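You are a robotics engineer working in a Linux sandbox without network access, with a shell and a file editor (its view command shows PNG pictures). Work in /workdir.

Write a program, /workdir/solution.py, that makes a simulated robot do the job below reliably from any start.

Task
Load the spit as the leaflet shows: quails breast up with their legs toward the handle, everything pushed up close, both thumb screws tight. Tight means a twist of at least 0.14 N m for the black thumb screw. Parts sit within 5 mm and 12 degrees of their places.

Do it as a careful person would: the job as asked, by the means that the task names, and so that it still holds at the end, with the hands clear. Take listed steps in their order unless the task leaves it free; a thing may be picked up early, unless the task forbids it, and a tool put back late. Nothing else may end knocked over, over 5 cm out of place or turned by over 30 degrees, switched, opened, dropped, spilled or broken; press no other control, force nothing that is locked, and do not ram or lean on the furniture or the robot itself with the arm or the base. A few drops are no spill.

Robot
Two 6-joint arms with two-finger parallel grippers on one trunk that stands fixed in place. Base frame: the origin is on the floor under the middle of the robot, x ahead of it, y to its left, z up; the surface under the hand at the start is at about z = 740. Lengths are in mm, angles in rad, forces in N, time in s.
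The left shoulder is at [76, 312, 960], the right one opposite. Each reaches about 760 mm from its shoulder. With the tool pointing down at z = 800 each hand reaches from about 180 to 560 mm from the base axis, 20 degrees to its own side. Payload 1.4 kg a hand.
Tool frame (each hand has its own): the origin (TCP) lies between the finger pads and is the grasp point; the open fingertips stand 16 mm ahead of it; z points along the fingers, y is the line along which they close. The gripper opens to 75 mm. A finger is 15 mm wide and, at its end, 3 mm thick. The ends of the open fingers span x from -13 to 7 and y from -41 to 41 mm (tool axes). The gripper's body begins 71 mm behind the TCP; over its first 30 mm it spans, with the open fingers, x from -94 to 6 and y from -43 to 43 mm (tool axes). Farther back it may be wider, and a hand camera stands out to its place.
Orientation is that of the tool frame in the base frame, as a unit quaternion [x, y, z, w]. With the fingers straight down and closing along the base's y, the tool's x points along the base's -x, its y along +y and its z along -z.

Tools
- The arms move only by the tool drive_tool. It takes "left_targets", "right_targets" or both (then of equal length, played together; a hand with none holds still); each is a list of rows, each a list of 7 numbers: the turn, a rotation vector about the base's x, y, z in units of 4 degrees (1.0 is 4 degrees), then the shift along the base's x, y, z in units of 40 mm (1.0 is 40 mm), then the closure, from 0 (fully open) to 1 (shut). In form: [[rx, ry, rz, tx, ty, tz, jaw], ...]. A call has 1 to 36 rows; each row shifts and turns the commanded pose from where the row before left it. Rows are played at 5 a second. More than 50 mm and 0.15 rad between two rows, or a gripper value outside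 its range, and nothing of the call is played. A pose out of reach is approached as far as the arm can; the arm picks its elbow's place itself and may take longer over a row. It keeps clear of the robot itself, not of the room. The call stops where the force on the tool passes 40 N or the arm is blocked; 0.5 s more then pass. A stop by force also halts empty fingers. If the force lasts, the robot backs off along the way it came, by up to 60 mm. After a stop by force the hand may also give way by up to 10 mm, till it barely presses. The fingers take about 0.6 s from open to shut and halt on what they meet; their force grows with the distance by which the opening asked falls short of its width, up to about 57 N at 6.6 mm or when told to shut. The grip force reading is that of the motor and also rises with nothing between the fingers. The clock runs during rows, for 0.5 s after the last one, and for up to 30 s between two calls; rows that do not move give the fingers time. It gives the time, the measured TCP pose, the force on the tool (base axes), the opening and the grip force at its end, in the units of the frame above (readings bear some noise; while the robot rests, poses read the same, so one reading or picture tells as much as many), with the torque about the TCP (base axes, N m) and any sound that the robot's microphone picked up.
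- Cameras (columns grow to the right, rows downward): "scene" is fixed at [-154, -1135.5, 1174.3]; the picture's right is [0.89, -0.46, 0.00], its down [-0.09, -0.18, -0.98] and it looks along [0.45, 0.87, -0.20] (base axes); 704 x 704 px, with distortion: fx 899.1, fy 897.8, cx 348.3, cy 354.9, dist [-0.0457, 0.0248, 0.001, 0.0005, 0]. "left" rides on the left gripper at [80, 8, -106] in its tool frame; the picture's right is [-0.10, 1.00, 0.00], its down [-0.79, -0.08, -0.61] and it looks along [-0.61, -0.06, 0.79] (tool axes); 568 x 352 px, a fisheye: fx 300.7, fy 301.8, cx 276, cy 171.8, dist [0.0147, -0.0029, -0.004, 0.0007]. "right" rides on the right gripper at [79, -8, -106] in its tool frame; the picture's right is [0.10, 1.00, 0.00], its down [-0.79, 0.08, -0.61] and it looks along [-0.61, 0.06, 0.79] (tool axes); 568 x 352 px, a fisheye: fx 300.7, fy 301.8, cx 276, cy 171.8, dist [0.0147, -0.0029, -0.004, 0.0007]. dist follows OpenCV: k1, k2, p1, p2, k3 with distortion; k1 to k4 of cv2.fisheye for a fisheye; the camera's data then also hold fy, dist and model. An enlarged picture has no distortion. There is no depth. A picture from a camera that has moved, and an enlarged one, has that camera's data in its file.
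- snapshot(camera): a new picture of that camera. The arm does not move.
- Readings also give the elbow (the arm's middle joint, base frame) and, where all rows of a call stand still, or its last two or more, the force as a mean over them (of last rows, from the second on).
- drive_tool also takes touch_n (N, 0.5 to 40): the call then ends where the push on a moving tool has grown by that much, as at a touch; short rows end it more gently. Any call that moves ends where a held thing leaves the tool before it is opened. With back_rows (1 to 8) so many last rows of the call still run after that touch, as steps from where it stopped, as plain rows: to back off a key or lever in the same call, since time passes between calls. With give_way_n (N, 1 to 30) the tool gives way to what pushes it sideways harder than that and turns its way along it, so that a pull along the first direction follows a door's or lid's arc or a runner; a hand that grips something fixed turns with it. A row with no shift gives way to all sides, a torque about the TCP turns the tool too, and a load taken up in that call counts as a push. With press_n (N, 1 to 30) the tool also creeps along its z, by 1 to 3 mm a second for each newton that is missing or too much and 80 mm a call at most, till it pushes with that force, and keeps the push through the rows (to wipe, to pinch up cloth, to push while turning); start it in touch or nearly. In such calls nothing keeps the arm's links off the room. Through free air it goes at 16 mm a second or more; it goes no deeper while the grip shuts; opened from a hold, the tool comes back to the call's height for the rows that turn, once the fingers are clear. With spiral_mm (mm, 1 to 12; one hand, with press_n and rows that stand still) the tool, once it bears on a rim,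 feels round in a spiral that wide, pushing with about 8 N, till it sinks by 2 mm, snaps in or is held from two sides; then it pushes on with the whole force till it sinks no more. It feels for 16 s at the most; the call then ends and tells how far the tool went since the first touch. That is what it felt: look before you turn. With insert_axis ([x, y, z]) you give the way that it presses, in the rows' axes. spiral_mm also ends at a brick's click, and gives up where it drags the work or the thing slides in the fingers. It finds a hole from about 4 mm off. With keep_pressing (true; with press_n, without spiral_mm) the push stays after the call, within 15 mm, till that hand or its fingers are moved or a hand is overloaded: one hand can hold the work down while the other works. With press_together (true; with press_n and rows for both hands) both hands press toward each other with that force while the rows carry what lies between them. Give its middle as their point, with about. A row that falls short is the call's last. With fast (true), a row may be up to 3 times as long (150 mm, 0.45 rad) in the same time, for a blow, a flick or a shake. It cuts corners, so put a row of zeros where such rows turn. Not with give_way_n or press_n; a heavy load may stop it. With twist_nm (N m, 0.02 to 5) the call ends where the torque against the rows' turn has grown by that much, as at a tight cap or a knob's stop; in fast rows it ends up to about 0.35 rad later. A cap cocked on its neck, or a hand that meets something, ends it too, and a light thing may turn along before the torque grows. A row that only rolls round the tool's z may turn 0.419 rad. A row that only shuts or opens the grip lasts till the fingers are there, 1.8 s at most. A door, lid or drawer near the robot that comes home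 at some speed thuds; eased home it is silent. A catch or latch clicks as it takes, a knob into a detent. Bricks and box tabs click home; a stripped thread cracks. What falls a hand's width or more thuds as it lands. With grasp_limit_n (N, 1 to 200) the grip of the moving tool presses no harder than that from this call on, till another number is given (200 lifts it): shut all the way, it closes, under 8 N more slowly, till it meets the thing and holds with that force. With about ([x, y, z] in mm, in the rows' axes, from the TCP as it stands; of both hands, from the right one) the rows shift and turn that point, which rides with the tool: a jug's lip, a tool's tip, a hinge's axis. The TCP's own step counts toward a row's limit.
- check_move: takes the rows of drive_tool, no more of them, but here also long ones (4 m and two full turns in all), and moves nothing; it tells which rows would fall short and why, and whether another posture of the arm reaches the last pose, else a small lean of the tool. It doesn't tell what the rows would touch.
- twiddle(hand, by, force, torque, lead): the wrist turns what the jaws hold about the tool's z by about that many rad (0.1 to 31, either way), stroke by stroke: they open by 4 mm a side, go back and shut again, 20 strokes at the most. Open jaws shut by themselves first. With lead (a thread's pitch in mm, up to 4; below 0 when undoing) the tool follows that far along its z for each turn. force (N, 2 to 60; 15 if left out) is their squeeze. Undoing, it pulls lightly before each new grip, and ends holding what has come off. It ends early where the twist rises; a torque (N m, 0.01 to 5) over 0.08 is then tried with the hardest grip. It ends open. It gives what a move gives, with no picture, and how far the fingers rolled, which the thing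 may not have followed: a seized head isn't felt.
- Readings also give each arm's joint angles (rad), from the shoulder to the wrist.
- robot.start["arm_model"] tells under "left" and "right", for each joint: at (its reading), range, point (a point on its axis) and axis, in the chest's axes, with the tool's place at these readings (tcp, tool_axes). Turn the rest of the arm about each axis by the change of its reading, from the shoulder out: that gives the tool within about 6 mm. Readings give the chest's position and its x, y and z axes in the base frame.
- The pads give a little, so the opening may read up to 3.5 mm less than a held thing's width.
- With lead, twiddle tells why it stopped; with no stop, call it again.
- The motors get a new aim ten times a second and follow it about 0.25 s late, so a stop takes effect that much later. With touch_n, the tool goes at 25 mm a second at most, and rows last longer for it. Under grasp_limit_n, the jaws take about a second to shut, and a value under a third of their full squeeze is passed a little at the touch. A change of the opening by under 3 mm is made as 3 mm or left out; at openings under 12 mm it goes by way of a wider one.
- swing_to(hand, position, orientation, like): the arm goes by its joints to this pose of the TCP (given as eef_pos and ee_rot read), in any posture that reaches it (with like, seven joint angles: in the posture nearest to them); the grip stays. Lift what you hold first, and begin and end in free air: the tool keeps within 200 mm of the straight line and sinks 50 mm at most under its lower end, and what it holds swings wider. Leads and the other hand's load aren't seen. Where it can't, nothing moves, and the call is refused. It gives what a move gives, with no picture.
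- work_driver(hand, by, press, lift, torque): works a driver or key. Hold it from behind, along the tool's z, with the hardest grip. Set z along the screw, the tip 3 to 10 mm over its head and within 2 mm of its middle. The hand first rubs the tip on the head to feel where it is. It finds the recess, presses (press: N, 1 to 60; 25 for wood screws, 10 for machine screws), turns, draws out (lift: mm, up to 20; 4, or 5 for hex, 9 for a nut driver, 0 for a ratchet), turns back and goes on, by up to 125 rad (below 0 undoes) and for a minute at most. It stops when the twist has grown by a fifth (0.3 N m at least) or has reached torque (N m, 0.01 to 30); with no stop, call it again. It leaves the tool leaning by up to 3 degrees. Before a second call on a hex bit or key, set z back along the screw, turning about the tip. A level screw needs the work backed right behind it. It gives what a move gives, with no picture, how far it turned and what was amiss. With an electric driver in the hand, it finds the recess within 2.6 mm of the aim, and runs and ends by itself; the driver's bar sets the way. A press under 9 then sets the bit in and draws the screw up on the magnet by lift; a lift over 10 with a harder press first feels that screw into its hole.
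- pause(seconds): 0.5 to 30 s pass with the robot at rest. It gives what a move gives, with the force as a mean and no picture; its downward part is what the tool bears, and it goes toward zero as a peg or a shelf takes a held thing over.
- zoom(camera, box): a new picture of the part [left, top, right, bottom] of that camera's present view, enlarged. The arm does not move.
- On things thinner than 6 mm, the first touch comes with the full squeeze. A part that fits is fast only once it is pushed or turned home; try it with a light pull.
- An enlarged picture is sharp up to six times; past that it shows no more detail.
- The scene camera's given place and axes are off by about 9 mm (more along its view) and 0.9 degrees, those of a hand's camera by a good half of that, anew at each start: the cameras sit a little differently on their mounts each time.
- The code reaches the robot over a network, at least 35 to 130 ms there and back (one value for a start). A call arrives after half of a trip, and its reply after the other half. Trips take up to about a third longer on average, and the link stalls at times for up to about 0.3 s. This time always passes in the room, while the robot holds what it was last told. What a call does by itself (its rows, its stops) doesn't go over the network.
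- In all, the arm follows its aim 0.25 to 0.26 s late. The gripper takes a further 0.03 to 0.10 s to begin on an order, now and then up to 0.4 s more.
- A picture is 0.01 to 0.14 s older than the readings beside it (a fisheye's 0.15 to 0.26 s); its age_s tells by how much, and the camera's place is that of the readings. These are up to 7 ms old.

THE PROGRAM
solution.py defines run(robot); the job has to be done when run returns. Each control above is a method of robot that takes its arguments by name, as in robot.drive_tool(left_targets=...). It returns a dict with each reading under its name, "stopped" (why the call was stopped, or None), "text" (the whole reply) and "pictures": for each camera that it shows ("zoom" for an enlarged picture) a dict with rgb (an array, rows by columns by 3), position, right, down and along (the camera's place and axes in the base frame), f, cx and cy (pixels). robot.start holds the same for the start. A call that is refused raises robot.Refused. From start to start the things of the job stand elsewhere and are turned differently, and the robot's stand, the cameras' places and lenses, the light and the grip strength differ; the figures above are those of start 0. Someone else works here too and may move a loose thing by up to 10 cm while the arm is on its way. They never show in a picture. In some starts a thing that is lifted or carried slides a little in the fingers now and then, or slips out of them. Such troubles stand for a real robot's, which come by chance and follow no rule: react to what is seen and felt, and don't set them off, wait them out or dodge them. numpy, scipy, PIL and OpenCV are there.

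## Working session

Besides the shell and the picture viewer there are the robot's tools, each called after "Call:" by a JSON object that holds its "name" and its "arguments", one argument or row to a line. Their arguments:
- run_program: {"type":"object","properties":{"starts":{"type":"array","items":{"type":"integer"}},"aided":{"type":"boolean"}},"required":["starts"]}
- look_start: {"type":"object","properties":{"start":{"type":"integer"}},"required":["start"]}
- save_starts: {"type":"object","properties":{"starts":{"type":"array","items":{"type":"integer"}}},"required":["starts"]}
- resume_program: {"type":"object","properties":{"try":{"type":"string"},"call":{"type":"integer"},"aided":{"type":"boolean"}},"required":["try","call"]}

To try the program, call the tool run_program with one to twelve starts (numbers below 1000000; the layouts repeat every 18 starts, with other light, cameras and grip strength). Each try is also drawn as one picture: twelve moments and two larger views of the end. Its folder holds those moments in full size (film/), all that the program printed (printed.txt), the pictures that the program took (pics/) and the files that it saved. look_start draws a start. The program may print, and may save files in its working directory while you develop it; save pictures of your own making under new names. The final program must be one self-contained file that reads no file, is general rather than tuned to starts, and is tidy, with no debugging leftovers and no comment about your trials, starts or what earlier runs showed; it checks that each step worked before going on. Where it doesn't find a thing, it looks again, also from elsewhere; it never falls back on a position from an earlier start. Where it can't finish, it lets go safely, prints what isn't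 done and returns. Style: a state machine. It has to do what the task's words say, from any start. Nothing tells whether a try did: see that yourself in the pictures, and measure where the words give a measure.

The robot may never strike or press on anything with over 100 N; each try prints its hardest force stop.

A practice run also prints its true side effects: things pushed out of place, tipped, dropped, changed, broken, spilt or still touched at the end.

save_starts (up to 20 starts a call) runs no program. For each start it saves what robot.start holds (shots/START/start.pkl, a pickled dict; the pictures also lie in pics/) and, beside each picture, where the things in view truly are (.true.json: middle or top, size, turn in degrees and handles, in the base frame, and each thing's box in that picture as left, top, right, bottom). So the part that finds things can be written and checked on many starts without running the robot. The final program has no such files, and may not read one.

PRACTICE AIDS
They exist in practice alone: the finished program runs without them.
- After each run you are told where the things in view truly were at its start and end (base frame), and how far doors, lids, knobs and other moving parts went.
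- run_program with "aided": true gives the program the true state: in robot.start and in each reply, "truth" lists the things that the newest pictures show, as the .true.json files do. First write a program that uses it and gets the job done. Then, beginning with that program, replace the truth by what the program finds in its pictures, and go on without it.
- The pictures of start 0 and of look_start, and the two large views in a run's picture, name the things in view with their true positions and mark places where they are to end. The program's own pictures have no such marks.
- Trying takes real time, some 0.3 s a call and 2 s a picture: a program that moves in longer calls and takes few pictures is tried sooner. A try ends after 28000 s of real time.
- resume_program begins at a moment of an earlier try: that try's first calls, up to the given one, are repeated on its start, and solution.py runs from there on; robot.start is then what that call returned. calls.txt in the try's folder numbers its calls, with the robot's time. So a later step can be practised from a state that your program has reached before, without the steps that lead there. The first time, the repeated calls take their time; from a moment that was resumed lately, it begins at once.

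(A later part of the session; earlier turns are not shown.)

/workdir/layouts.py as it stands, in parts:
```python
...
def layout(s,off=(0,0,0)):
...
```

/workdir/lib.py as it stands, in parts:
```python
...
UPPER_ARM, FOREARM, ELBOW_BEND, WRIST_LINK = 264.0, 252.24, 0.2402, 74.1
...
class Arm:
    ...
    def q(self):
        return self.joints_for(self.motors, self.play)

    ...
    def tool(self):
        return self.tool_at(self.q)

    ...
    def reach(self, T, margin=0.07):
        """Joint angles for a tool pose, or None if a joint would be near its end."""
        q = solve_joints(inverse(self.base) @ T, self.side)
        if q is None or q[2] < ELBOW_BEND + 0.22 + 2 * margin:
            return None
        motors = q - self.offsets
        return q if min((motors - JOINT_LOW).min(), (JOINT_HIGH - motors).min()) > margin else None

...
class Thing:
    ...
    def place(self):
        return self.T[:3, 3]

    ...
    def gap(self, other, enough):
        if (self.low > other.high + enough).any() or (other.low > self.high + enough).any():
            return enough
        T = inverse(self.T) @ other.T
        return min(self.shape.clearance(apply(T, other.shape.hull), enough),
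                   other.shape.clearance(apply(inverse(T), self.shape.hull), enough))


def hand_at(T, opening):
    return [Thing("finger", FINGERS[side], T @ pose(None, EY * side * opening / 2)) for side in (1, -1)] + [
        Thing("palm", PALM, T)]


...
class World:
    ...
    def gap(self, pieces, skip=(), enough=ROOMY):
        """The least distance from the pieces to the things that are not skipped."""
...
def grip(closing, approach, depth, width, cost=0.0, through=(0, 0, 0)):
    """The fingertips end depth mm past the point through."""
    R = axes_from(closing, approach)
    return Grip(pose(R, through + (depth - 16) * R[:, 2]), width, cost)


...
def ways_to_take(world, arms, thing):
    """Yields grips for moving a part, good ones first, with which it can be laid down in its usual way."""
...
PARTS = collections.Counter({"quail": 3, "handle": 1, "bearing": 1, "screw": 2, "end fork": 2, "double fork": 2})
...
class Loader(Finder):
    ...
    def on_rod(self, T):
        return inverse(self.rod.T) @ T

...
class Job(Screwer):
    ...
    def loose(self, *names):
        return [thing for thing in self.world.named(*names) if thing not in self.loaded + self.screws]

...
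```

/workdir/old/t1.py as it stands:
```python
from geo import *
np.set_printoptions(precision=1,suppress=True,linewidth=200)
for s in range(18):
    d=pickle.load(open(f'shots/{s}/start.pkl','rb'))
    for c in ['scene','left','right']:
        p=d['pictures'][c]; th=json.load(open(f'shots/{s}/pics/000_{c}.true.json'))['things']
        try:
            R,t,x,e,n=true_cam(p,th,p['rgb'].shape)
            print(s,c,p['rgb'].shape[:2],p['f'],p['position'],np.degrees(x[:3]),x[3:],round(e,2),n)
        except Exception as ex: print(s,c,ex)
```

View /workdir/v/a.png

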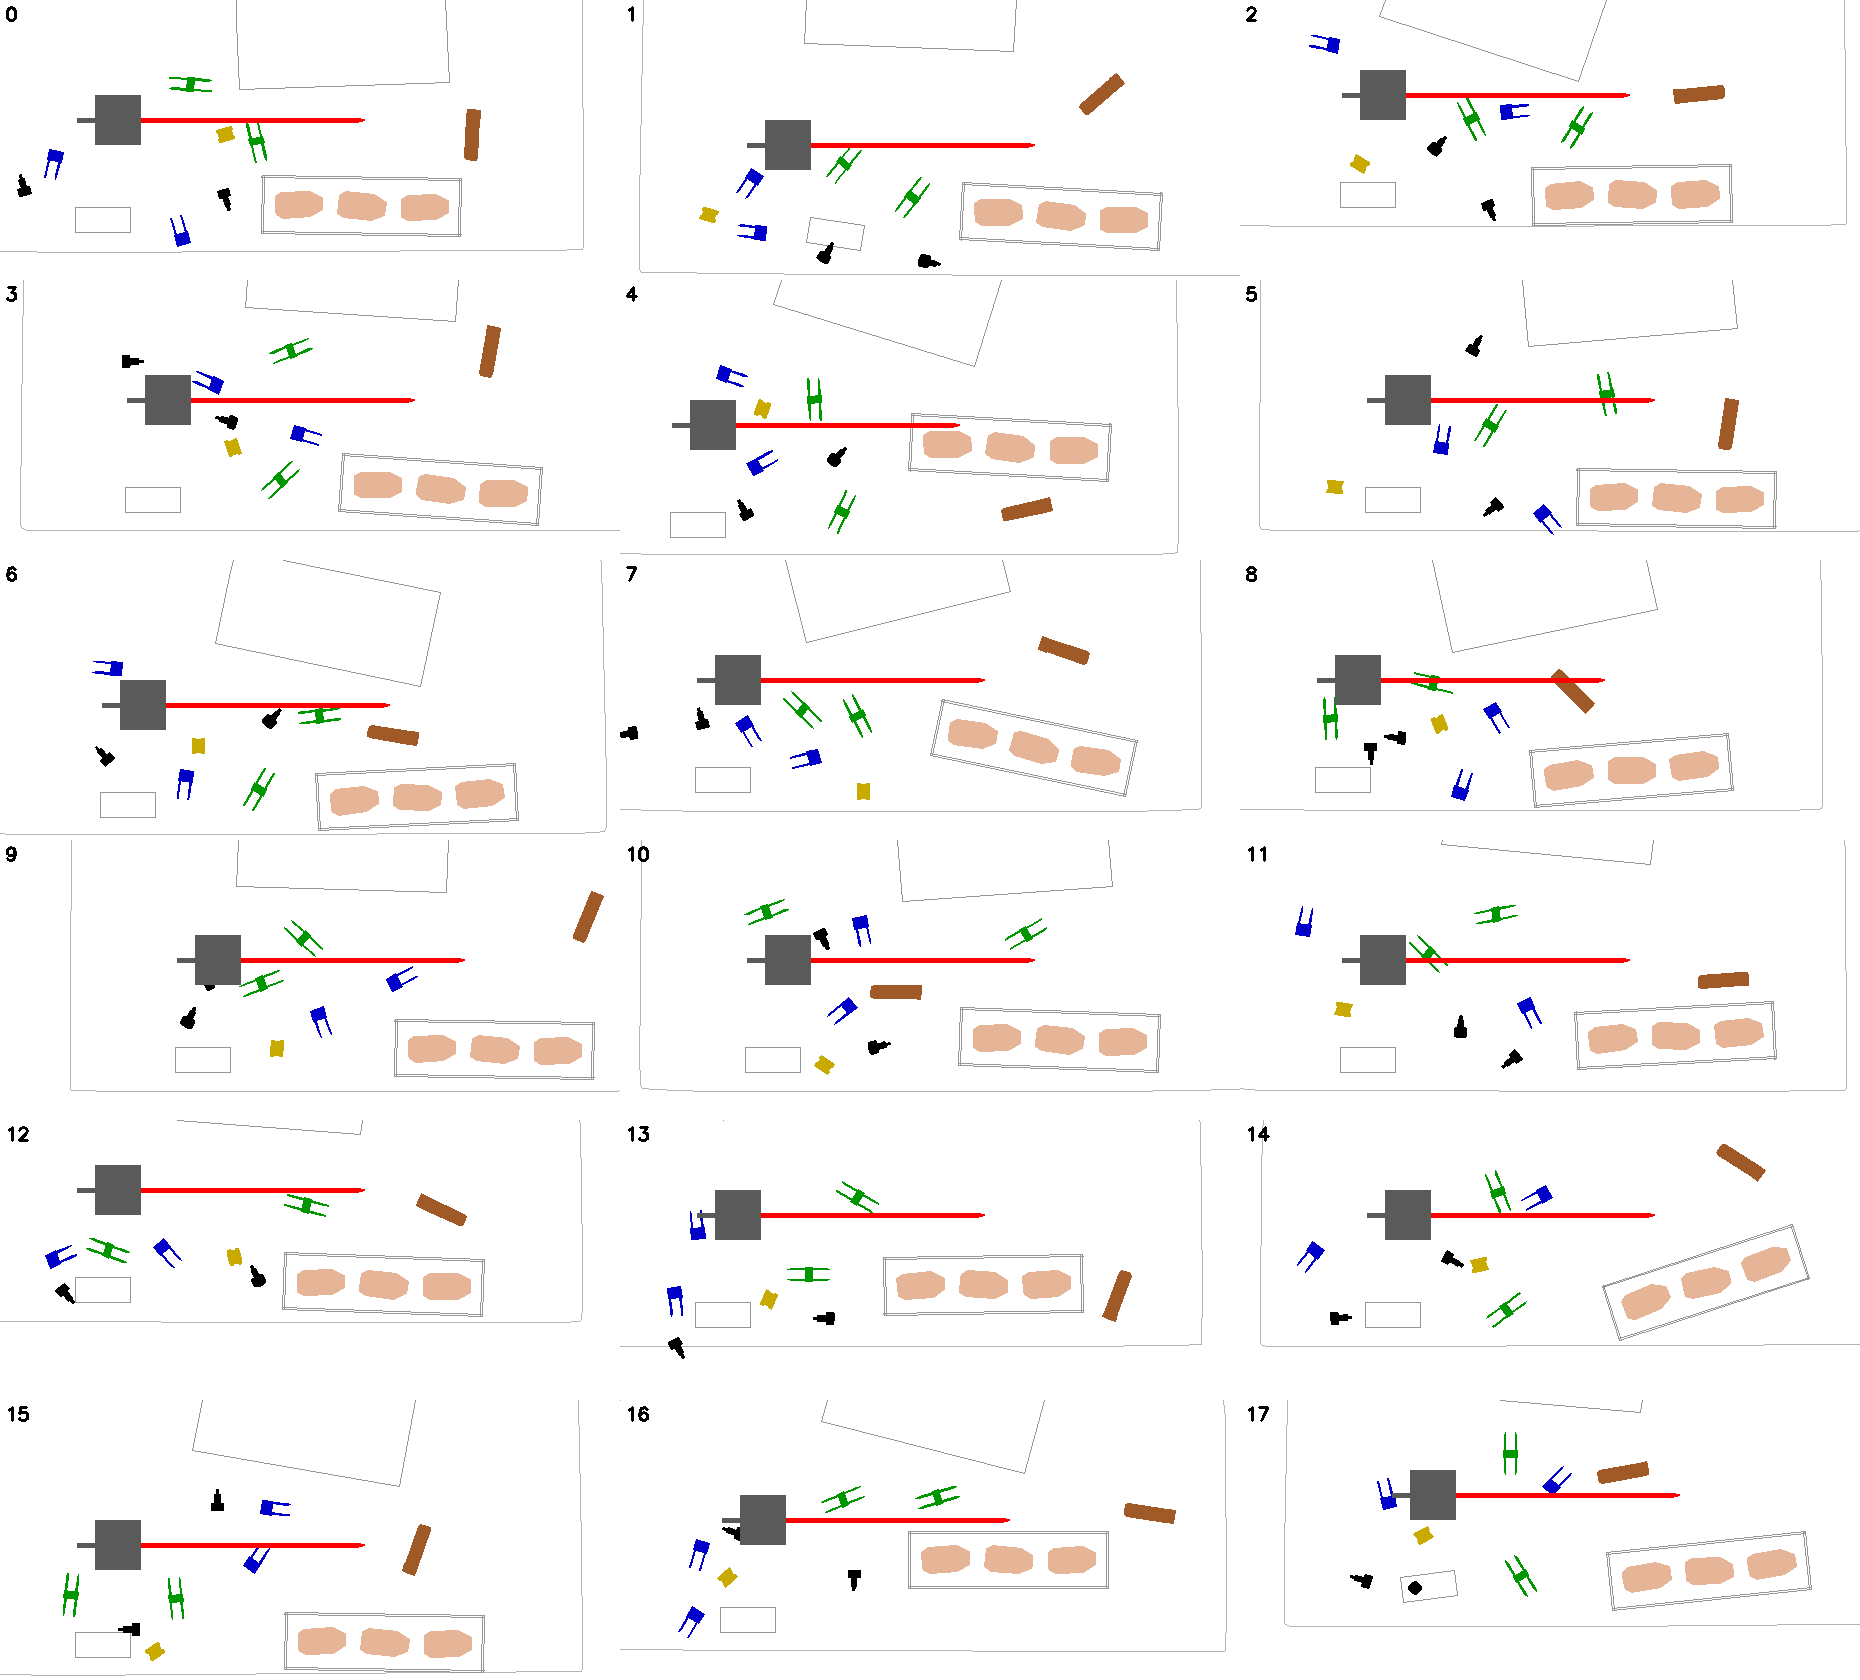

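```bash
cd /workdir; cat > t12.py <<'EOF'
from layouts import *
for s in range(18):
    j0=layout(s); job=Job.__new__(Job); job.__dict__.update(j0.__dict__); job.screws=[]
    for t in job.loose(*PARTS):
        st,d,_=job.on_rod(t.T)[:3,3]
        if d<-60 and st>-20 or t.name=='quail' and d<-70: continue
        t0=time.time(); takes=sorted(itertools.islice(ways_to_take(job.world,job.arms,t),24),key=lambda k:k.cost)
        o=''
        if takes:
            k=takes[0]; tool=t.T@k.grip.T; q=k.arm.reach(tool)
            o='c%.1f %s w%.0f tilt %.0f ytilt %.0f gap %.1f elbow %.2f'%(k.cost,k.arm.name,k.grip.width,np.degrees(np.arccos(-tool[2,2])),np.degrees(np.arcsin(abs(tool[2,1]))),job.world.gap(hand_at(tool,k.grip.width+11),(t,)),q[2]-ELBOW_BEND)
        print(s,'%-12s'%t.name,'s%4.0f d%4.0f'%(st,d),t.place[:2],len(takes),o,'t%.1f'%(time.time()-t0),flush=True)
EOF
python3 t12.py
```

```text
0 bearing      s 171 d -29 [511. 169.] 24 c2.5 left w31 tilt 39 ytilt 25 gap 11.0 elbow 1.83 t1.4
0 end fork     s-169 d -72 [468.1 509.1] 24 c0.8 left w22 tilt 10 ytilt 1 gap 14.0 elbow 1.10 t0.2
0 double fork  s 233 d -42 [498. 107.] 24 c1.7 left w32 tilt 39 ytilt 3 gap 10.8 elbow 1.66 t0.9
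0 double fork  s 101 d  71 [611. 239.] 24 c1.0 left w15 tilt 29 ytilt 2 gap 12.3 elbow 1.01 t0.8
0 handle       s 665 d -30 [ 510. -325.] 24 c0.2 right w26 tilt 10 ytilt 1 gap 14.0 elbow 1.13 t0.2
0 screw        s-230 d-143 [397.  570.4] 24 c0.4 left w25 tilt 10 ytilt 3 gap 14.0 elbow 1.22 t0.1
1 bearing      s-202 d-140 [350. 442.] 24 c0.2 left w24 tilt 0 ytilt 0 gap 14.0 elbow 1.71 t0.1
1 end fork     s -99 d-176 [314.2 338.6] 24 c0.4 left w28 tilt 0 ytilt 0 gap 14.0 elbow 2.11 t0.2
1 end fork     s-111 d -64 [426.3 351. ] 24 c1.0 left w29 tilt 0 ytilt 0 gap 10.0 elbow 1.52 t0.4
1 double fork  s  68 d -37 [453. 172.] 24 c2.0 left w19 tilt 19 ytilt 0 gap 14.0 elbow 1.74 t1.2
1 handle       s 583 d 101 [ 591. -343.] 24 c0.6 right w27 tilt 19 ytilt 5 gap 14.0 elbow 0.82 t0.2
2 bearing      s -90 d-138 [452. 380.] 24 c0.2 left w24 tilt 0 ytilt 0 gap 12.6 elbow 1.28 t0.1
2 end fork     s 203 d -35 [555.5  87.4] 24 c1.6 left w14 tilt 19 ytilt 0 gap 14.0 elbow 0.88 t0.6
2 end fork     s-144 d 100 [689.7 433.8] 17 c2.2 left w25 tilt 39 ytilt 5 gap 10.7 elbow 0.47 t2.8
2 double fork  s 133 d -48 [542. 157.] 24 c1.1 left w15 tilt 39 ytilt 2 gap 10.0 elbow 1.40 t0.5
2 handle       s 589 d   2 [ 592. -299.] 24 c0.9 right w27 tilt 10 ytilt 4 gap 14.0 elbow 0.56 t0.2
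3 end fork     s  52 d  29 [569.2 187.9] 2 c4.0 left w28 tilt 10 ytilt 1 gap 2.3 elbow 0.39 t5.7
3 double fork  s 202 d  98 [638.  38.] 17 c3.5 left w34 tilt 39 ytilt 22 gap 10.1 elbow 0.65 t5.2
3 handle       s 600 d  97 [ 637. -360.] 24 c0.9 right w27 tilt 29 ytilt 6 gap 14.0 elbow 0.76 t0.2
3 screw        s-127 d  77 [616.8 367.5] 24 c1.8 left w27 tilt 10 ytilt 9 gap 11.4 elbow 0.57 t1.4
3 screw        s  85 d -45 [494.6 155.3] 24 c2.0 left w24 tilt 10 ytilt 0 gap 3.2 elbow 1.05 t1.0
4 bearing      s  55 d  32 [522. 335.] 17 c0.8 left w24 tilt 0 ytilt 0 gap 9.0 elbow 0.67 t2.1
4 end fork     s -23 d 102 [591.7 412.5] 24 c1.4 left w28 tilt 19 ytilt 0 gap 5.1 elbow 0.83 t0.3
4 double fork  s 159 d  51 [541. 231.] 24 c0.6 left w28 tilt 10 ytilt 1 gap 14.0 elbow 0.85 t0.3
4 quail        s 425 d -39 [451. -35.] 11 c3.0 right w54 tilt 19 ytilt 19 gap 3.1 elbow 1.22 t1.9
4 quail        s 551 d -46 [ 444. -161.] 24 c0.3 right w51 tilt 0 ytilt 0 gap 13.5 elbow 1.51 t0.2
4 quail        s 677 d -51 [ 439. -287.] 24 c0.3 right w51 tilt 0 ytilt 0 gap 13.5 elbow 1.55 t0.1
5 bearing      s-190 d-174 [366. 430.] 24 c0.2 left w24 tilt 0 ytilt 0 gap 14.0 elbow 1.72 t0.1
5 double fork  s 354 d  12 [ 552. -114.] 20 c3.6 right w3 tilt 19 ytilt 8 gap 8.6 elbow 0.48 t6.8
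5 double fork  s 121 d -51 [489. 119.] 24 c0.9 left w14 tilt 0 ytilt 0 gap 10.2 elbow 1.08 t0.4
5 handle       s 597 d -49 [ 491. -357.] 24 c0.2 right w26 tilt 0 ytilt 0 gap 14.0 elbow 0.92 t0.2
5 screw        s  85 d  99 [639.4 154.9] 14 c3.4 left w21 tilt 29 ytilt 23 gap 9.8 elbow 0.79 t1.3
6 end fork     s -98 d  73 [562.8 387.5] 24 c1.4 left w14 tilt 0 ytilt 0 gap 10.7 elbow 0.75 t0.4
6 double fork  s 309 d -22 [468. -19.] 24 c2.0 left w22 tilt 19 ytilt 4 gap 14.0 elbow 0.90 t2.2
6 handle       s 456 d -60 [ 430. -166.] 24 c0.3 right w26 tilt 0 ytilt 0 gap 14.0 elbow 1.62 t0.2
6 screw        s 208 d -33 [456.6  81.7] 24 c1.1 right w25 tilt 19 ytilt 19 gap 9.8 elbow 0.99 t0.5
6 screw        s-115 d-109 [381.1 404.8] 24 c0.4 left w24 tilt 10 ytilt 1 gap 14.0 elbow 1.36 t0.2
7 end fork     s -31 d -88 [451.8 371.3] 24 c0.9 left w22 tilt 0 ytilt 0 gap 14.0 elbow 1.56 t0.3
7 double fork  s  85 d -60 [480. 255.] 24 c1.0 left w29 tilt 39 ytilt 2 gap 13.6 elbow 1.80 t0.5
7 handle       s 609 d  58 [ 598. -269.] 24 c0.8 right w26 tilt 19 ytilt 0 gap 14.0 elbow 0.69 t0.2
7 screw        s-254 d-106 [433.9 593.6] 24 c0.5 left w25 tilt 10 ytilt 4 gap 14.0 elbow 1.06 t0.1
7 screw        s-115 d -89 [450.9 454.8] 24 c0.6 left w25 tilt 19 ytilt 5 gap 11.4 elbow 1.55 t0.3
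8 double fork  s -99 d -77 [463. 439.] 24 c0.8 left w14 tilt 0 ytilt 0 gap 10.6 elbow 1.21 t0.4
8 double fork  s 107 d  -6 [534. 233.] 24 c2.9 left w3 tilt 19 ytilt 19 gap 8.5 elbow 1.54 t3.4
8 handle       s 385 d -22 [518. -45.] 24 c2.0 left w28 tilt 19 ytilt 14 gap 13.9 elbow 0.61 t1.5
9 end fork     s 309 d -45 [ 494.8 -168.5] 24 c1.1 right w30 tilt 10 ytilt 9 gap 9.0 elbow 1.42 t0.4
9 double fork  s  43 d -47 [493.  97.] 24 c1.8 left w33 tilt 19 ytilt 14 gap 9.4 elbow 1.36 t0.6
9 double fork  s 127 d  43 [583.  13.] 1 c5.1 left w3 tilt 29 ytilt 29 gap 4.0 elbow 0.41 t6.8
9 handle       s 696 d  86 [ 626. -556.] 24 c0.9 right w26 tilt 39 ytilt 2 gap 14.0 elbow 0.76 t0.4
9 screw        s-105 d-124 [415.5 244.7] 24 c0.6 left w25 tilt 10 ytilt 5 gap 14.0 elbow 1.68 t0.2
9 screw        s -63 d -47 [492.9 203. ] 24 c2.4 left w24 tilt 39 ytilt 17 gap 2.9 elbow 1.89 t1.1
10 end fork     s 101 d  75 [615.1 138.6] 24 c1.3 left w30 tilt 29 ytilt 5 gap 12.2 elbow 0.79 t0.6
10 double fork  s -87 d  96 [636. 327.] 24 c1.9 left w30 tilt 29 ytilt 7 gap 10.4 elbow 0.66 t0.6
10 double fork  s 432 d  52 [ 592. -192.] 24 c2.4 right w34 tilt 19 ytilt 19 gap 12.7 elbow 0.79 t1.2
10 screw        s  21 d  52 [592.1 219. ] 3 c3.0 left w24 tilt 29 ytilt 13 gap 2.8 elbow 0.51 t1.7
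11 bearing      s-123 d -99 [441. 413.] 24 c0.2 left w24 tilt 0 ytilt 0 gap 14.0 elbow 1.36 t0.1
11 end fork     s-203 d  60 [599.8 493. ] 24 c1.1 left w29 tilt 29 ytilt 4 gap 14.0 elbow 0.82 t0.3
11 double fork  s 182 d  91 [631. 108.] 24 c2.3 left w16 tilt 39 ytilt 5 gap 5.8 elbow 0.93 t0.9
11 double fork  s  47 d  12 [552. 243.] 12 c3.7 left w6 tilt 29 ytilt 17 gap 10.6 elbow 1.66 t7.7
11 handle       s 637 d -41 [ 499. -347.] 24 c0.3 right w26 tilt 0 ytilt 0 gap 14.0 elbow 1.14 t0.1
12 end fork     s-174 d-139 [500.9 514. ] 24 c0.6 left w28 tilt 0 ytilt 0 gap 14.0 elbow 0.83 t0.2
12 double fork  s -64 d-121 [519. 404.] 24 c0.5 left w28 tilt 10 ytilt 0 gap 14.0 elbow 0.98 t0.3
12 double fork  s 333 d -31 [609.   7.] 24 c3.0 right w32 tilt 39 ytilt 26 gap 14.0 elbow 0.88 t1.0
12 handle       s 603 d -41 [ 599. -263.] 24 c0.8 right w27 tilt 29 ytilt 7 gap 14.0 elbow 0.97 t0.2
12 screw        s-155 d-200 [440.2 494.9] 24 c1.5 left w25 tilt 10 ytilt 9 gap 4.7 elbow 0.92 t0.2
13 end fork     s-124 d -37 [552.6 464.5] 24 c1.5 left w29 tilt 39 ytilt 0 gap 9.7 elbow 1.45 t0.6
13 end fork     s-171 d-156 [434.4 510.8] 24 c0.3 left w28 tilt 0 ytilt 0 gap 14.0 elbow 0.99 t0.2
13 double fork  s 195 d  35 [625. 145.] 0  t5.7
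13 screw        s-170 d-256 [333.7 509.7] 24 c0.3 left w24 tilt nan ytilt 0 gap 14.0 elbow 1.53 t0.2
14 end fork     s-229 d -71 [519.  469.5] 24 c0.7 left w28 tilt 19 ytilt 0 gap 14.0 elbow 1.30 t0.2
14 end fork     s 228 d  41 [631.2  11.5] 0  t3.8
14 double fork  s 136 d  45 [635. 104.] 1 c6.0 left w10 tilt 39 ytilt 2 gap 4.0 elbow 0.42 t5.2
14 handle       s 621 d 106 [ 696. -381.] 15 c2.8 right w29 tilt 29 ytilt 25 gap 9.7 elbow 0.82 t1.7
14 screw        s-190 d-207 [383.1 430.5] 24 c0.4 left w24 tilt nan ytilt 0 gap 14.0 elbow 1.66 t0.1
15 end fork     s 254 d  75 [564.8  86.4] 24 c1.1 left w23 tilt 29 ytilt 3 gap 13.3 elbow 1.00 t0.3
15 end fork     s 224 d -41 [449.5 115.8] 24 c1.2 left w24 tilt 10 ytilt 8 gap 7.9 elbow 1.53 t0.5
15 double fork  s-138 d-100 [390. 478.] 24 c0.6 left w28 tilt 10 ytilt 1 gap 2.7 elbow 1.61 t0.3
15 handle       s 554 d  -9 [ 481. -214.] 24 c0.2 right w26 tilt 0 ytilt 0 gap 14.0 elbow 1.01 t0.2
15 screw        s 155 d  77 [566.5 184.7] 24 c0.5 left w24 tilt 19 ytilt 0 gap 11.2 elbow 0.92 t0.2
16 bearing      s-115 d-115 [425. 405.] 24 c0.3 left w24 tilt 0 ytilt 0 gap 13.1 elbow 1.68 t0.2
16 end fork     s-179 d-190 [349.8 468.7] 24 c0.4 left w28 tilt 0 ytilt 0 gap 10.9 elbow 1.70 t0.2
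16 end fork     s-167 d -53 [486.8 457.2] 24 c0.7 left w22 tilt 10 ytilt 0 gap 13.7 elbow 1.12 t0.3
16 double fork  s 116 d  41 [581. 174.] 2 c3.6 left w20 tilt 19 ytilt 13 gap 4.5 elbow 0.73 t6.1
16 double fork  s 305 d  45 [585. -15.] 2 c5.7 right w6 tilt 39 ytilt 11 gap 3.2 elbow 0.49 t6.4
16 handle       s 729 d  13 [ 553. -439.] 24 c0.5 right w27 tilt 10 ytilt 4 gap 14.0 elbow 0.84 t0.2
16 screw        s -91 d -28 [511.6 381.2] 24 c2.0 left w11 tilt 29 ytilt 28 gap 7.7 elbow 1.62 t2.5
17 bearing      s -63 d -81 [509. 253.] 24 c1.2 left w32 tilt 39 ytilt 6 gap 10.9 elbow 1.81 t0.3
17 end fork     s-133 d -15 [575.  322.8] 24 c1.4 left w22 tilt 10 ytilt 1 gap 9.9 elbow 0.71 t0.7
17 end fork     s 193 d  16 [606.2  -3.1] 0  t3.1
17 double fork  s 111 d  83 [673.  79.] 3 c3.5 left w31 tilt 39 ytilt 10 gap 5.3 elbow 0.39 t4.0
17 handle       s 336 d  44 [ 634. -146.] 0  t2.0
17 screw        s-176 d-173 [417.4 366. ] 24 c0.4 left w24 tilt 0 ytilt 0 gap 14.0 elbow 1.56 t0.1
17 screw        s -80 d-186 [404. 270.] 24 c0.9 left w25 tilt 49 ytilt 0 gap 14.0 elbow 2.03 t0.1/workdir/t12.py:11: RuntimeWarning: invalid value encountered in arccos
  o='c%.1f %s w%.0f tilt %.0f ytilt %.0f gap %.1f elbow %.2f'%(k.cost,k.arm.name,k.grip.width,np.degrees(np.arccos(-tool[2,2])),np.degrees(np.arcsin(abs(tool[2,1]))),job.world.gap(hand_at(tool,k.grip.width+11),(t,)),q[2]-ELBOW_BEND)
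```

```bash
cd /workdir; for s in 5 11 3; do echo == $s; grep -v identify runs/044_start$s/log.txt | grep -v "best_mount\|STATE\|rod_error" | cut -c1-200 | head -48; done
```

```text
== 5
 185   rod [558.3 247.0 820.0] x[0.0 -57.3 0.1] z[-0.0 0.1 57.3] 447.388064300686
 186 CHECK search (494s) call 186 t 321.9
 288   fit_at_spot bearing 0.75 [455.6 384.9 754.9] y178.8 r[-0.4 0.0 -0.1] d[-0.0 -0.0 -0.0] TRUE [439, 378, 755] y179 t0
 289 CHECK clear (241s) call 289 t 470.5
 295   observe screw 0.58 [656.8 164.3 755.1] y-29.4 r[0.2 1.0 1.3] d[-3.1 1.7 2.9] TRUE [651, 148, 753] y60 t90
 295   transfer left c3.8 [-4.5 -7.5 13.6] x[-50.9 -1.6 -26.3] z[22.5 27.1 -45.2] to [400.0 115.0 752.3] x[-0.0 -57.3 0.0] z[28.7 -0.0 49.6] 0.1s
 299   take screw 0.84 [656.1 158.0 755.2] y-30.4 r[0.0 0.0 -0.9] d[2.6 -5.9 0.1] TRUE [651, 148, 753] y60 t90
 302   settle miss 3.4 r[0.6 0.5 -0.0] d[-2.4 0.8 -2.0] take
 306   settle miss 5.7 r[-0.1 -1.3 0.2] d[4.4 -0.8 2.9] take
 307   took left screw 24.3 [-4.5 -7.5 13.6] x[-50.9 -1.6 -26.3] z[22.5 27.1 -45.2]
 314   slide left 8.2/9.0 r[-0.1 -0.1 0.0] d[0.1 -0.5 0.0] 24.3
 314   let_go screw [132.3 -158.2 -69.2] x[57.3 0.0 -0.1] z[0.0 28.6 49.7]
 324   observe double fork 0.75 [570.1 -108.2 752.9] y11.0 r[0.2 0.2 -1.5] d[-3.6 0.8 2.1] TRUE [552, -114, 751] y11 t0
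 324   transfer left c4.7 [-27.1 16.6 11.7] x[54.0 18.6 4.0] z[12.3 -24.9 -50.1] to [435.0 10.0 751.0] x[49.6 28.6 0.0] z[0.0 0.0 57.3] 2.4s
 326 TROUBLE Trouble no clear way for the left arm ['clear', 'transfer', 'lift', 'take', 'go', 'travel', 'route']
 326 CHECK recover (130s) call 326 t 554.4
 335   observe double fork 0.57 [565.3 -112.2 756.7] y10.8 r[-0.0 -0.0 -0.2] d[-5.4 -2.9 3.8] TRUE [552, -114, 751] y11 t0
 336 CHECK clear (29s) call 336 t 573.9
 342   observe double fork 0.61 [564.3 -109.6 752.6] y10.7 r[-0.8 0.4 -0.1] d[-0.5 2.7 -4.1] TRUE [552, -114, 751] y11 t0
 342   transfer right c4.8 [29.5 -14.7 11.1] x[-53.4 7.4 -19.6] z[20.9 18.9 -49.9] to [470.0 -200.0 751.0] x[-0.0 -57.3 0.0] z[0.0 0.0 57.3] 0.2s
 343 TROUBLE Trouble no clear way for the right arm ['clear', 'transfer', 'lift', 'take', 'go', 'travel', 'route']
 343 CHECK recover (34s) call 343 t 595.2
 353   observe double fork 0.60 [563.9 -109.4 751.2] y10.8 r[-0.1 0.2 0.1] d[-0.4 0.3 -1.3] TRUE [552, -114, 751] y11 t0
 354 CHECK clear (27s) call 354 t 612.9
 360   observe double fork 0.64 [564.3 -109.2 751.7] y10.8 r[-0.2 -0.5 -0.0] d[0.4 0.2 0.5] TRUE [552, -114, 751] y11 t0
 360   transfer right c4.9 [29.5 -14.8 11.1] x[-53.4 7.4 -19.3] z[20.7 19.2 -49.9] to [470.0 -200.0 751.0] x[-0.0 -57.3 0.0] z[0.0 0.0 57.3] 0.2s
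 361 TROUBLE Trouble no clear way for the right arm ['clear', 'transfer', 'lift', 'take', 'go', 'travel', 'route']
 361 CHECK recover (34s) call 361 t 633.9
 371   observe double fork 0.61 [564.7 -109.4 751.8] y10.8 r[0.4 0.4 0.1] d[0.3 -0.3 0.1] TRUE [552, -114, 751] y11 t0
 372 CHECK clear (22s) call 372 t 651.3
 378   observe double fork 0.65 [563.9 -109.1 752.1] y10.8 r[0.0 -0.1 -0.0] d[-0.7 0.5 0.3] TRUE [552, -114, 751] y11 t0
 378   transfer left c4.0 [-27.2 16.5 11.7] x[53.9 18.8 4.7] z[12.8 -24.2 -50.4] to [505.0 -25.0 751.0] x[28.7 49.6 0.0] z[0.0 0.0 57.3] 2.2s
 382   take double fork 0.49 [569.4 -109.9 752.1] y11.4 r[-0.1 0.0 0.6] d[5.2 -1.8 -0.1] TRUE [552, -114, 751] y11 t0
 390 TROUBLE Missing the fingers did not get hold of the double fork ['<module>', 'clear', 'transfer', 'lift', 'take']
 390 CHECK recover (69s) call 390 t 695.4
 402   observe double fork 0.67 [566.0 -103.6 754.7] y25.0 r[-0.3 -0.4 14.2] d[3.1 4.9 2.6] TRUE [552, -108, 751] y25 t0
 403 CHECK clear (36s) call 403 t 724.1
 409   observe double fork 0.58 [562.9 -105.1 753.5] y24.7 r[1.2 -0.2 -0.4] d[-3.5 -0.0 -1.2] TRUE [552, -108, 751] y25 t0
 409   transfer left c3.4 [-35.3 -4.9 10.3] x[57.0 3.0 5.4] z[6.2 -27.3 -50.0] to [470.0 -25.0 751.0] x[0.0 57.3 0.0] z[0.0 0.0 57.3] 1.7s
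 414   take double fork 0.37 [567.8 -103.3 753.4] y25.3 r[-0.0 -0.0 0.7] d[5.2 -0.4 -0.1] TRUE [552, -108, 751] y25 t0
 414 TROUBLE Missing the double fork is not where it was ['<module>', 'clear', 'transfer', 'lift', 'take']
 415 CHECK recover (47s) call 415 t 757.8
 415 SPENT 1482 158.879287534 {'pause': array([139.0, 204.4, 12087.7]), 'snapshot': array([72.0, 113.5, 0.0]), 'drive_tool': array([144.0, 726.4, 29408.7]), 'zoom': array([60.0, 75.1, 0.0])}
== 11
 110   rod [539.2 287.1 820.3] x[-0.7 -57.3 -0.3] z[-0.0 -0.3 57.3] 447.4376016569926
 111 CHECK clear (267s) call 111 t 167.1
 118   observe double fork 0.71 [550.2 239.8 752.1] y-135.0 r[0.1 -0.0 0.2] d[0.0 0.3 0.8] TRUE [552, 243, 751] y-135 t0
 118   transfer left c3.6 [39.7 -16.1 10.5] x[43.2 17.7 -33.2] z[-37.6 20.4 -38.1] to [505.0 -235.0 751.0] x[-57.3 0.0 0.0] z[0.0 0.0 57.3] 4.7s
 122   take double fork 0.60 [545.4 239.8 751.3] y-135.3 r[-0.2 0.0 -0.4] d[3.5 -3.4 -0.9] TRUE [552, 243, 751] y-135 t0
 129   took left double fork 2.4 [39.7 -16.1 10.5] x[43.2 17.7 -33.2] z[-37.6 20.4 -38.1]
 130 TROUBLE Trouble no clear way for the left arm ['clear', 'transfer', 'put_down', 'go', 'travel', 'route']
 130 CHECK recover (96s) call 130 t 222.2
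 131   transfer left c0.0 [39.0 -16.0 10.0] x[43.1 17.8 -33.3] z[-37.7 20.1 -38.2] to [505.0 -235.0 751.0] x[-57.3 0.0 0.0] z[0.0 0.0 57.3] 2.3s
 131 TROUBLE Trouble no clear way for the left arm ['recover', 'free_hands', 'put_down', 'go', 'travel', 'route']
 131 CHECK recover (5s) call 131 t 223.5
 132   transfer left c0.0 [39.0 -16.0 10.0] x[43.1 17.8 -33.3] z[-37.7 20.1 -38.2] to [505.0 -235.0 751.0] x[-57.3 0.0 0.0] z[0.0 0.0 57.3] 1.9s
 132 TROUBLE Trouble no clear way for the left arm ['recover', 'free_hands', 'put_down', 'go', 'travel', 'route']
 132 CHECK recover (9s) call 132 t 226.9
 133   transfer left c0.0 [39.0 -16.0 10.0] x[43.1 17.8 -33.3] z[-37.7 20.1 -38.2] to [505.0 -235.0 751.0] x[-57.3 0.0 0.0] z[0.0 0.0 57.3] 2.4s
 133 TROUBLE Trouble no clear way for the left arm ['recover', 'free_hands', 'put_down', 'go', 'travel', 'route']
 133 CHECK recover (7s) call 133 t 229.9
 134   transfer left c0.0 [39.0 -16.0 10.0] x[43.1 17.8 -33.3] z[-37.7 20.1 -38.2] to [505.0 -235.0 751.0] x[-57.3 0.0 0.0] z[0.0 0.0 57.3] 2.0s
 137   settle miss 10.3 r[-1.5 -1.1 -0.2] d[3.6 -6.2 6.8] put_down
 142   slide left 9.2/9.0 r[0.0 0.1 -0.0] d[-0.1 -0.2 0.0] 2.4
 142   let_go double fork [523.1 -27.6 -69.3] x[0.7 -57.3 0.1] z[-0.2 0.1 57.3]
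 155   observe double fork 0.69 [508.9 -238.2 751.4] y173.6 r[-0.1 0.4 -6.4] d[-4.2 2.6 0.4] TRUE [515, -235, 751] y174 t0
 156 CHECK clear (74s) call 156 t 277.8
 164   observe double fork 0.71 [628.7 105.3 753.6] y-80.4 r[-0.6 0.2 0.6] d[-1.1 0.5 2.9] TRUE [631, 108, 751] y-79 t0
 164   transfer left c2.1 [-0.7 -6.0 15.0] x[0.0 -50.2 -27.7] z[5.1 27.6 -50.0] to [470.0 -60.0 751.0] x[-0.0 -57.3 0.0] z[0.0 0.0 57.3] 0.6s
 168   take double fork 0.77 [626.1 105.5 753.7] y-79.6 r[0.1 -0.2 0.8] d[-0.6 -2.6 0.0] TRUE [631, 108, 751] y-79 t0
 175   settle miss 2.8 r[-0.4 -0.6 -0.3] d[2.4 -0.7 0.3] take
 176   took left double fork 13.3 [-0.7 -6.0 15.0] x[0.0 -50.2 -27.7] z[5.1 27.6 -50.0]
 183   slide left 3.6/9.0 r[-0.1 -0.1 -0.1] d[0.6 -1.0 0.0] 13.3
 183   let_go double fork [349.4 -64.1 -64.3] x[57.3 0.7 0.4] z[-0.4 -0.1 57.3]
 186 CHECK fetch (82s) call 186 t 333.5
 193   observe bearing 0.88 [440.9 412.7 755.3] y-8.5 r[-0.1 0.6 0.6] d[-0.3 -0.1 1.1] TRUE [441, 413, 755] y-8 t0
 193   transfer left c0.3 [-0.0 -1.8 7.0] x[-0.1 57.3 -1.5] z[0.0 -1.5 -57.3] to [365.0 10.0 755.0] x[57.3 0.0 0.0] z[0.0 0.0 57.3] 1.4s
 197   take bearing 0.94 [441.5 411.2 755.2] y-8.1 r[0.0 -0.0 0.4] d[0.7 -1.4 -0.1] TRUE [441, 413, 755] y-8 t0
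 200   took left bearing 23.8 [-0.0 -1.8 7.0] x[-0.1 57.3 -1.5] z[0.0 -1.5 -57.3]
 206   slide left 7.9/9.0 r[0.0 -0.1 -0.0] d[0.2 0.7 0.0] 23.8
 206   let_go bearing [279.0 -170.4 -65.0] x[-0.7 57.3 0.1] z[-0.2 -0.1 57.3]
 216   observe bearing 0.91 [364.3 10.4 756.4] y-0.5 r[-1.2 0.0 -0.5] d[-1.0 -0.4 1.4] TRUE [368, 12, 755] y0 t0
 221   take bearing 0.98 [362.4 9.8 756.2] y-0.1 r[0.0 0.1 0.4] d[-1.9 -0.6 -0.2] TRUE [368, 12, 755] y0 t0
 226   took right bearing 23.8 [0.0 -11.4 20.5] x[0.0 -52.3 -23.4] z[0.0 23.4 -52.3]
 229   check_hold bearing 0.94 [357.5 5.6 769.2] y0.3 r[0.1 -0.1 0.5] d[0.1 0.2 0.0] TRUE [363, 7, 767] y1 t2
 230 CHECK mount (107s) call 230 t 407.7
 234   check_hold bearing 0.78 [534.2 -184.0 820.9] y-90.3 r[0.0 0.1 0.3] d[-0.1 0.1 -0.1] TRUE [539, -180, 819] y-90 t1
 234   sight [471.1 -0.9 -0.2] x[57.3 0.4 -0.5] z[0.5 -0.1 57.3] roll 0
 238   slide right 28.6/28.0 r[0.1 -0.1 -0.4] d[-0.7 0.0 -0.9] 23.8
 239   slide right 21.5/21.0 r[0.1 -0.1 -0.4] d[-1.1 0.0 -0.4] 23.8
 239 CHECK advance (29s) call 239 t 422.5
 241   slide right 135.6/132.0 r[0.4 -0.6 -0.1] d[-1.0 0.0 0.7] 23.8
== 3
 109   rod [529.6 233.6 820.2] x[-1.1 -57.3 -0.3] z[-0.0 -0.3 57.3] 446.5128171896209
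 110 CHECK clear (214s) call 110 t 162.9
 117   observe screw 0.86 [481.0 150.5 752.3] y72.0 r[0.0 -4.1 2.5] d[0.2 1.0 -0.7] TRUE [499, 168, 753] y163 t90
 117   transfer left c1.9 [-3.5 -0.1 9.1] x[56.6 -0.1 9.2] z[9.2 0.4 -56.6] to [365.0 150.0 752.3] x[-28.7 -49.6 0.0] z[0.0 0.0 57.3] 0.2s
 121   take screw 0.79 [483.7 152.2 752.2] y72.6 r[0.0 0.1 0.6] d[2.4 -2.1 -0.1] TRUE [499, 168, 753] y163 t90
 127   settle miss 1.8 r[0.7 -0.6 0.1] d[0.5 0.8 -0.8] take
 128   took left screw 23.5 [-3.5 -0.1 9.1] x[56.6 -0.1 9.2] z[9.2 0.4 -56.6]
 132   settle miss 4.0 r[0.2 0.6 0.1] d[-3.5 -0.2 -1.6] put_down
 136   slide left 5.1/9.0 r[-0.3 -0.8 -0.1] d[4.8 -1.0 0.0] 23.4
 136   let_go screw [88.0 -158.1 -65.5] x[50.1 -27.8 0.2] z[-0.6 -0.8 57.3]
 146   observe end fork 0.75 [556.6 181.6 751.1] y66.1 r[-0.4 -0.4 -0.2] d[0.7 0.6 -0.4] TRUE [576, 204, 756] y67 t0
 146   transfer left c2.9 [-0.1 0.2 31.1] x[-29.1 48.5 -9.1] z[4.6 -7.8 -56.6] to [365.0 -25.0 751.0] x[57.3 0.0 0.0] z[0.0 0.0 57.3] 1.2s
 147 TROUBLE Trouble no clear way for the left arm ['clear', 'transfer', 'lift', 'take', 'go', 'travel', 'route']
 147 CHECK recover (135s) call 147 t 247.6
 157   observe end fork 0.74 [557.1 180.2 751.3] y66.4 r[0.3 -0.5 0.3] d[-1.0 -1.0 0.2] TRUE [576, 204, 756] y67 t0
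 158 CHECK clear (25s) call 158 t 266.9
 164   observe end fork 0.77 [557.2 180.1 750.6] y65.5 r[-0.0 -0.3 -0.9] d[-0.1 -0.1 -0.7] TRUE [576, 204, 756] y67 t0
 164   transfer left c2.3 [1.9 0.8 29.2] x[-25.4 50.6 -8.9] z[3.9 -8.0 -56.6] to [365.0 -25.0 751.0] x[57.3 0.0 0.0] z[0.0 0.0 57.3] 2.2s
 165 TROUBLE Trouble no clear way for the left arm ['clear', 'transfer', 'lift', 'take', 'go', 'travel', 'route']
 165 CHECK recover (50s) call 165 t 291.0
 175   observe end fork 0.80 [557.4 179.6 750.6] y65.7 r[0.1 0.2 0.2] d[-0.3 -0.4 0.0] TRUE [576, 204, 756] y67 t0
 176 CHECK clear (20s) call 176 t 305.6
 182   observe end fork 0.75 [556.6 181.2 750.7] y65.4 r[-0.2 -0.5 -0.4] d[1.1 1.4 0.1] TRUE [576, 204, 756] y67 t0
 182   transfer left c2.3 [1.9 0.7 29.2] x[-24.2 51.2 -8.7] z[3.7 -7.9 -56.6] to [365.0 -25.0 751.0] x[57.3 0.0 0.0] z[0.0 0.0 57.3] 0.9s
 183 TROUBLE Trouble no clear way for the left arm ['clear', 'transfer', 'lift', 'take', 'go', 'travel', 'route']
 183 CHECK recover (37s) call 183 t 328.4
 193   observe end fork 0.76 [557.0 180.6 750.2] y66.0 r[0.1 0.4 0.6] d[-0.4 -0.6 -0.5] TRUE [576, 204, 756] y67 t0
 194 CHECK clear (21s) call 194 t 344.4
 200   observe end fork 0.81 [557.0 180.0 749.6] y65.3 r[0.3 0.1 -0.7] d[-0.5 -0.2 -0.7] TRUE [576, 204, 756] y67 t0
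 200   transfer left c2.4 [1.9 1.0 29.2] x[-25.9 50.2 -9.3] z[4.2 -8.3 -56.5] to [365.0 -25.0 751.0] x[57.3 0.0 0.0] z[0.0 0.0 57.3] 1.0s
 201 TROUBLE Trouble no clear way for the left arm ['clear', 'transfer', 'lift', 'take', 'go', 'travel', 'route']
 201 CHECK recover (36s) call 201 t 363.3
 211   observe end fork 0.80 [557.1 180.1 750.2] y65.6 r[0.1 -0.3 0.3] d[0.1 -0.0 0.6] TRUE [576, 204, 756] y67 t0
 212 CHECK clear (19s) call 212 t 378.0
 218   observe end fork 0.75 [557.5 180.8 751.2] y65.1 r[-0.4 -0.5 -0.5] d[0.8 -0.0 1.0] TRUE [576, 204, 756] y67 t0
 218   transfer left c2.3 [1.8 0.6 29.2] x[-23.0 51.7 -8.7] z[3.5 -7.9 -56.6] to [365.0 -25.0 751.0] x[57.3 0.0 0.0] z[0.0 0.0 57.3] 1.0s
 219 TROUBLE Trouble no clear way for the left arm ['clear', 'transfer', 'lift', 'take', 'go', 'travel', 'route']
 219 CHECK recover (38s) call 219 t 401.0
 219 SPENT 904 130.201005997 {'pause': array([72.0, 101.6, 2382.0]), 'snapshot': array([36.0, 61.5, 0.0]), 'drive_tool': array([80.0, 389.3, 8127.4]), 'zoom': array([31.0, 35.4, 0.0])}
```

```bash
cd /workdir; ls surveys | tr '\n' ' '; echo; for f in t1.py t2.py t3.py t5.py; do echo "## $f"; head -c 1500 $f; done; ls runs/044_start5 | grep -v "^f0" | tr '\n' ' '; ls runs/044_start5/pics | head -8; cat runs/044_start5/pics/002*json | head -c 900
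```

```text
0.pkl 1.pkl 10.pkl 11.pkl 12.pkl 13.pkl 14.pkl 15.pkl 16.pkl 17.pkl 2.pkl 3.pkl 4.pkl 5.pkl 6.pkl 7.pkl 8.pkl 9.pkl furniture.pkl job0.pkl job1.pkl job10.pkl job11.pkl job12.pkl job13.pkl job14.pkl job15.pkl job16.pkl job17.pkl job2.pkl job3.pkl job4.pkl job5.pkl job6.pkl job7.pkl job8.pkl job9.pkl seen.pkl 
## t1.py
from layouts import *
for s in range(18):
    job=layout(s); W=job.world; o=[]; t0=time.time()
    for t in W.named(*PARTS):
        T=list(itertools.islice(ways_to_take(W,job.arms,t),12)); c=min([k.cost for k in T],default=99)
        if c>3:
            B=list(itertools.islice(ways_to_take(W,job.arms,t,job.rod.T[:3,1]),40)); cb=min([k.cost for k in B],default=99)
            o.append('%s %s dx%d s%d: %d c%.1f astride %d c%.1f'%(t.name,t.place[:2].astype(int),*job.on_rod(t.T)[[1,0],3],len(T),c,len(B),cb))
    print(s,'%.0fs'%(time.time()-t0),' | '.join(o))
## t2.py
from layouts import *
def tines(name): return [Hold((x,y,0),EX,True,3,0.6) for x in {'end fork':(26,36),'double fork':(-32,-22,22,32)}.get(name,()) for y in(-10.5,10.5)]
def fg(thing,hold,R):
    middle=apply(thing.T,hold.middle); x,y,z=((apply(thing.T,thing.shape.points)-middle)@R).T
    for depth in (9,6.5,4,2,0,-2,-4,-6):
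        back=np.interp(depth-z,(0,27,49,60),(-7,-34,-67,-96)); thick=np.interp(depth-z,(0,27,49,60),(3,8,15,21))
        under=(z<depth+1.5)&(x<6.5)&(x>back-2); own=np.abs(y)<hold.width/2+8
        swept=y[under&own]; borne=y[own&(z<depth-2.5)&(x<3.5)&(x>back+1)]
        if not len(borne) or min(borne.max(),-borne.min())<(0.35 if hold.width<5 else 0.47 if hold.round else .4)*hold.width: return
        width,c,spare=np.ptp(swept),(swept.max()+swept.min())/2,11.
        if (np.abs(y-c)<width/2+spare/2+thick+2)[under&~own].any() or width+spare>75: continue
        tool=pose(R,middle+R@(-2,c,depth-16))
        if min(p.low[2] for p in hand_at(tool,width+spare))>TABLE+2.5: yield tool,width,depth
def explore(job,t):
    W=job.world; out=[]
    for az,tilt,spin in itertools.product(np.arange(-6,7)*.26,np.arange(0,8)*.17,np.arange(24)*np.pi/12):
        if tilt==0 and az: continue
        R=turn(tilt*np.array([np.sin(az),-np.cos(az),0]))@turn(spin*EZ)@np.diag([-1.,1,-1])
        able=[a for a in job.arms if a.reach(pose(R,t.place-25*R[:,2]),.0) is not None]
        if not able: continue
        for hold in kind_of(t.name).holds+tines(t.name):
            al=abs(R## t3.py
from layouts import *
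job=layout(0); arms=job.arms
Rs=[turn(tilt*np.array([np.sin(az),-np.cos(az),0]))@turn(spin*EZ)@np.diag([-1.,1,-1]) for az,tilt,spin in itertools.product(np.arange(-7,8)*.2,np.arange(1,11)*.12,np.arange(24)*np.pi/12)]
rod=Thing('',Shape([[square(-200,4,4),square(200,4,4)]],spacing=3),flat([0,0,820],deg(-90)))
DX=range(-20,101,10)
ok={}
for i,R in enumerate(Rs):
  for w in (0,22):
    if w and abs(R[1,1])>.3: continue
    T0=pose(R); P=np.concatenate([apply(p.T,p.shape.corners) for p in hand_at(T0,w)]); tips=apply(T0,[(x,y,16) for x in(-5,6.5) for y in(-w/2-3,w/2+3)]); low=tips[tips[:,2].argmin()]
    if P[:,2].min()-low[2]<-3: continue
    c=apply(T0,(0,np.sign(low@R[:,1])*w/2,16))
    for dx in DX:
        T=pose(R,np.r_[dx-c[0],-c[1],740+7-low[2]])
        if min(p.gap(rod,5.) for p in hand_at(T,w))<4: continue
        ast=Thing('',FINGERS[1],T).gap(rod,1.)<1
        if w and not ast: continue
        n=np.cross(-EY,R[:,2]); mode='a' if ast else 'o' if (n@(T[:3,3]-rod.place))*n[0]>0 else 'u'
        ok.setdefault(dx,[]).append((mode,T))
for X in (490,540,590,640):
    print('rod',X,'  dx',*['%8d'%d for d in DX])
    for y in (0,50,100,200,300):
        o=[]
        for dx in DX:
            c=collections.Counter(m for m,T in ok.get(dx,[]) if arms[0].reach(shifted(T,[X,y,0]),.05) is not None)
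            o.append('%8s'%''.join('%s%d'%(k,min(v,9)) for k,v in sorted(c.items())))
        print('    y %4d '%y,*o)
## t5.py
from layouts import *
import lib
for s in map(int,sys.argv[1:]):
    t0=time.time()
    D=load_state(f'surveys/{s}.pkl'); views=[x[3] for x in D['shots']]; S=find_stand(Map(views)); G=levelling(apply(S,[(0,0,-80)])); S=G@S
    for v in views: v.T=G@v.T
    job=Finder.__new__(Finder); job.world=World(); job.rod=Thing('rod',ROD,S); job.world.things+=[Thing('stand',STAND,S),job.rod]
    L=layout(s); off=S[:3,3]-L.rod.place; truth=[(t.name,t.place+off,t.T) for t in L.world.named(*PARTS)]
    near=lambda P,names=PARTS:min([(norm((p-P)[:2]),n,T) for n,p,T in truth if n in names],key=lambda e:e[0])
    out=[]
    def close(place,*a): out.append('CLOSE(%s %.0f)'%near(place)[1::-1]); return None
    job.close_views=close; idf=job.identify
    def identify(spot,names,vs):
        if vs is None:
            d,n,T=near(spot); return (0.7 if d<32 and n in names else 0),1,Thing(n,kind_of(n).shape,shifted(T,off))
        f,lead,th=idf(spot,names,vs); d,n,T=near(th.place,[th.name]); ok=d<12 and min(norm(difference(T@a,th.T)[:3]) if th.name not in('screw','bearing','handle') else 0 for a in kind_of(th.name).alike)<.2
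        acc=f>kind_of(th.name).sure+.1 and lead>.08
        if acc or ok or f>.45: out.append('%s%s %.2f%s'%('' if ok else 'FALSE' if acc else 'f:',th.name[:2],f,'' if acc else '?'))
        return f,lead,th
    job.identify=identify
    job.take_stock(job.chart_table(views)); print(s,*out,'LACK' if job.lacking() else '',job.lacking() or '','%.0fs'%(time.time()-t0),flush=True)
calls.txt film film.png log.txt pics printed.txt solution.py 000_left.json
000_left.png
000_right.json
000_right.png
000_scene.json
000_scene.png
002_left.json
002_left.png
{"position": [211.3, 430.7, 1118.3], "right": [0.0841, 0.9964, 0.01], "down": [0.7966, -0.0733, 0.6], "along": [0.5987, -0.0425, -0.8], "f": 300.7, "cx": 276.0, "cy": 171.8, "fy": 301.8, "dist": [0.0147, -0.0029, -0.004, 0.0007], "model": "fisheye", "age_s": 0.189}
```

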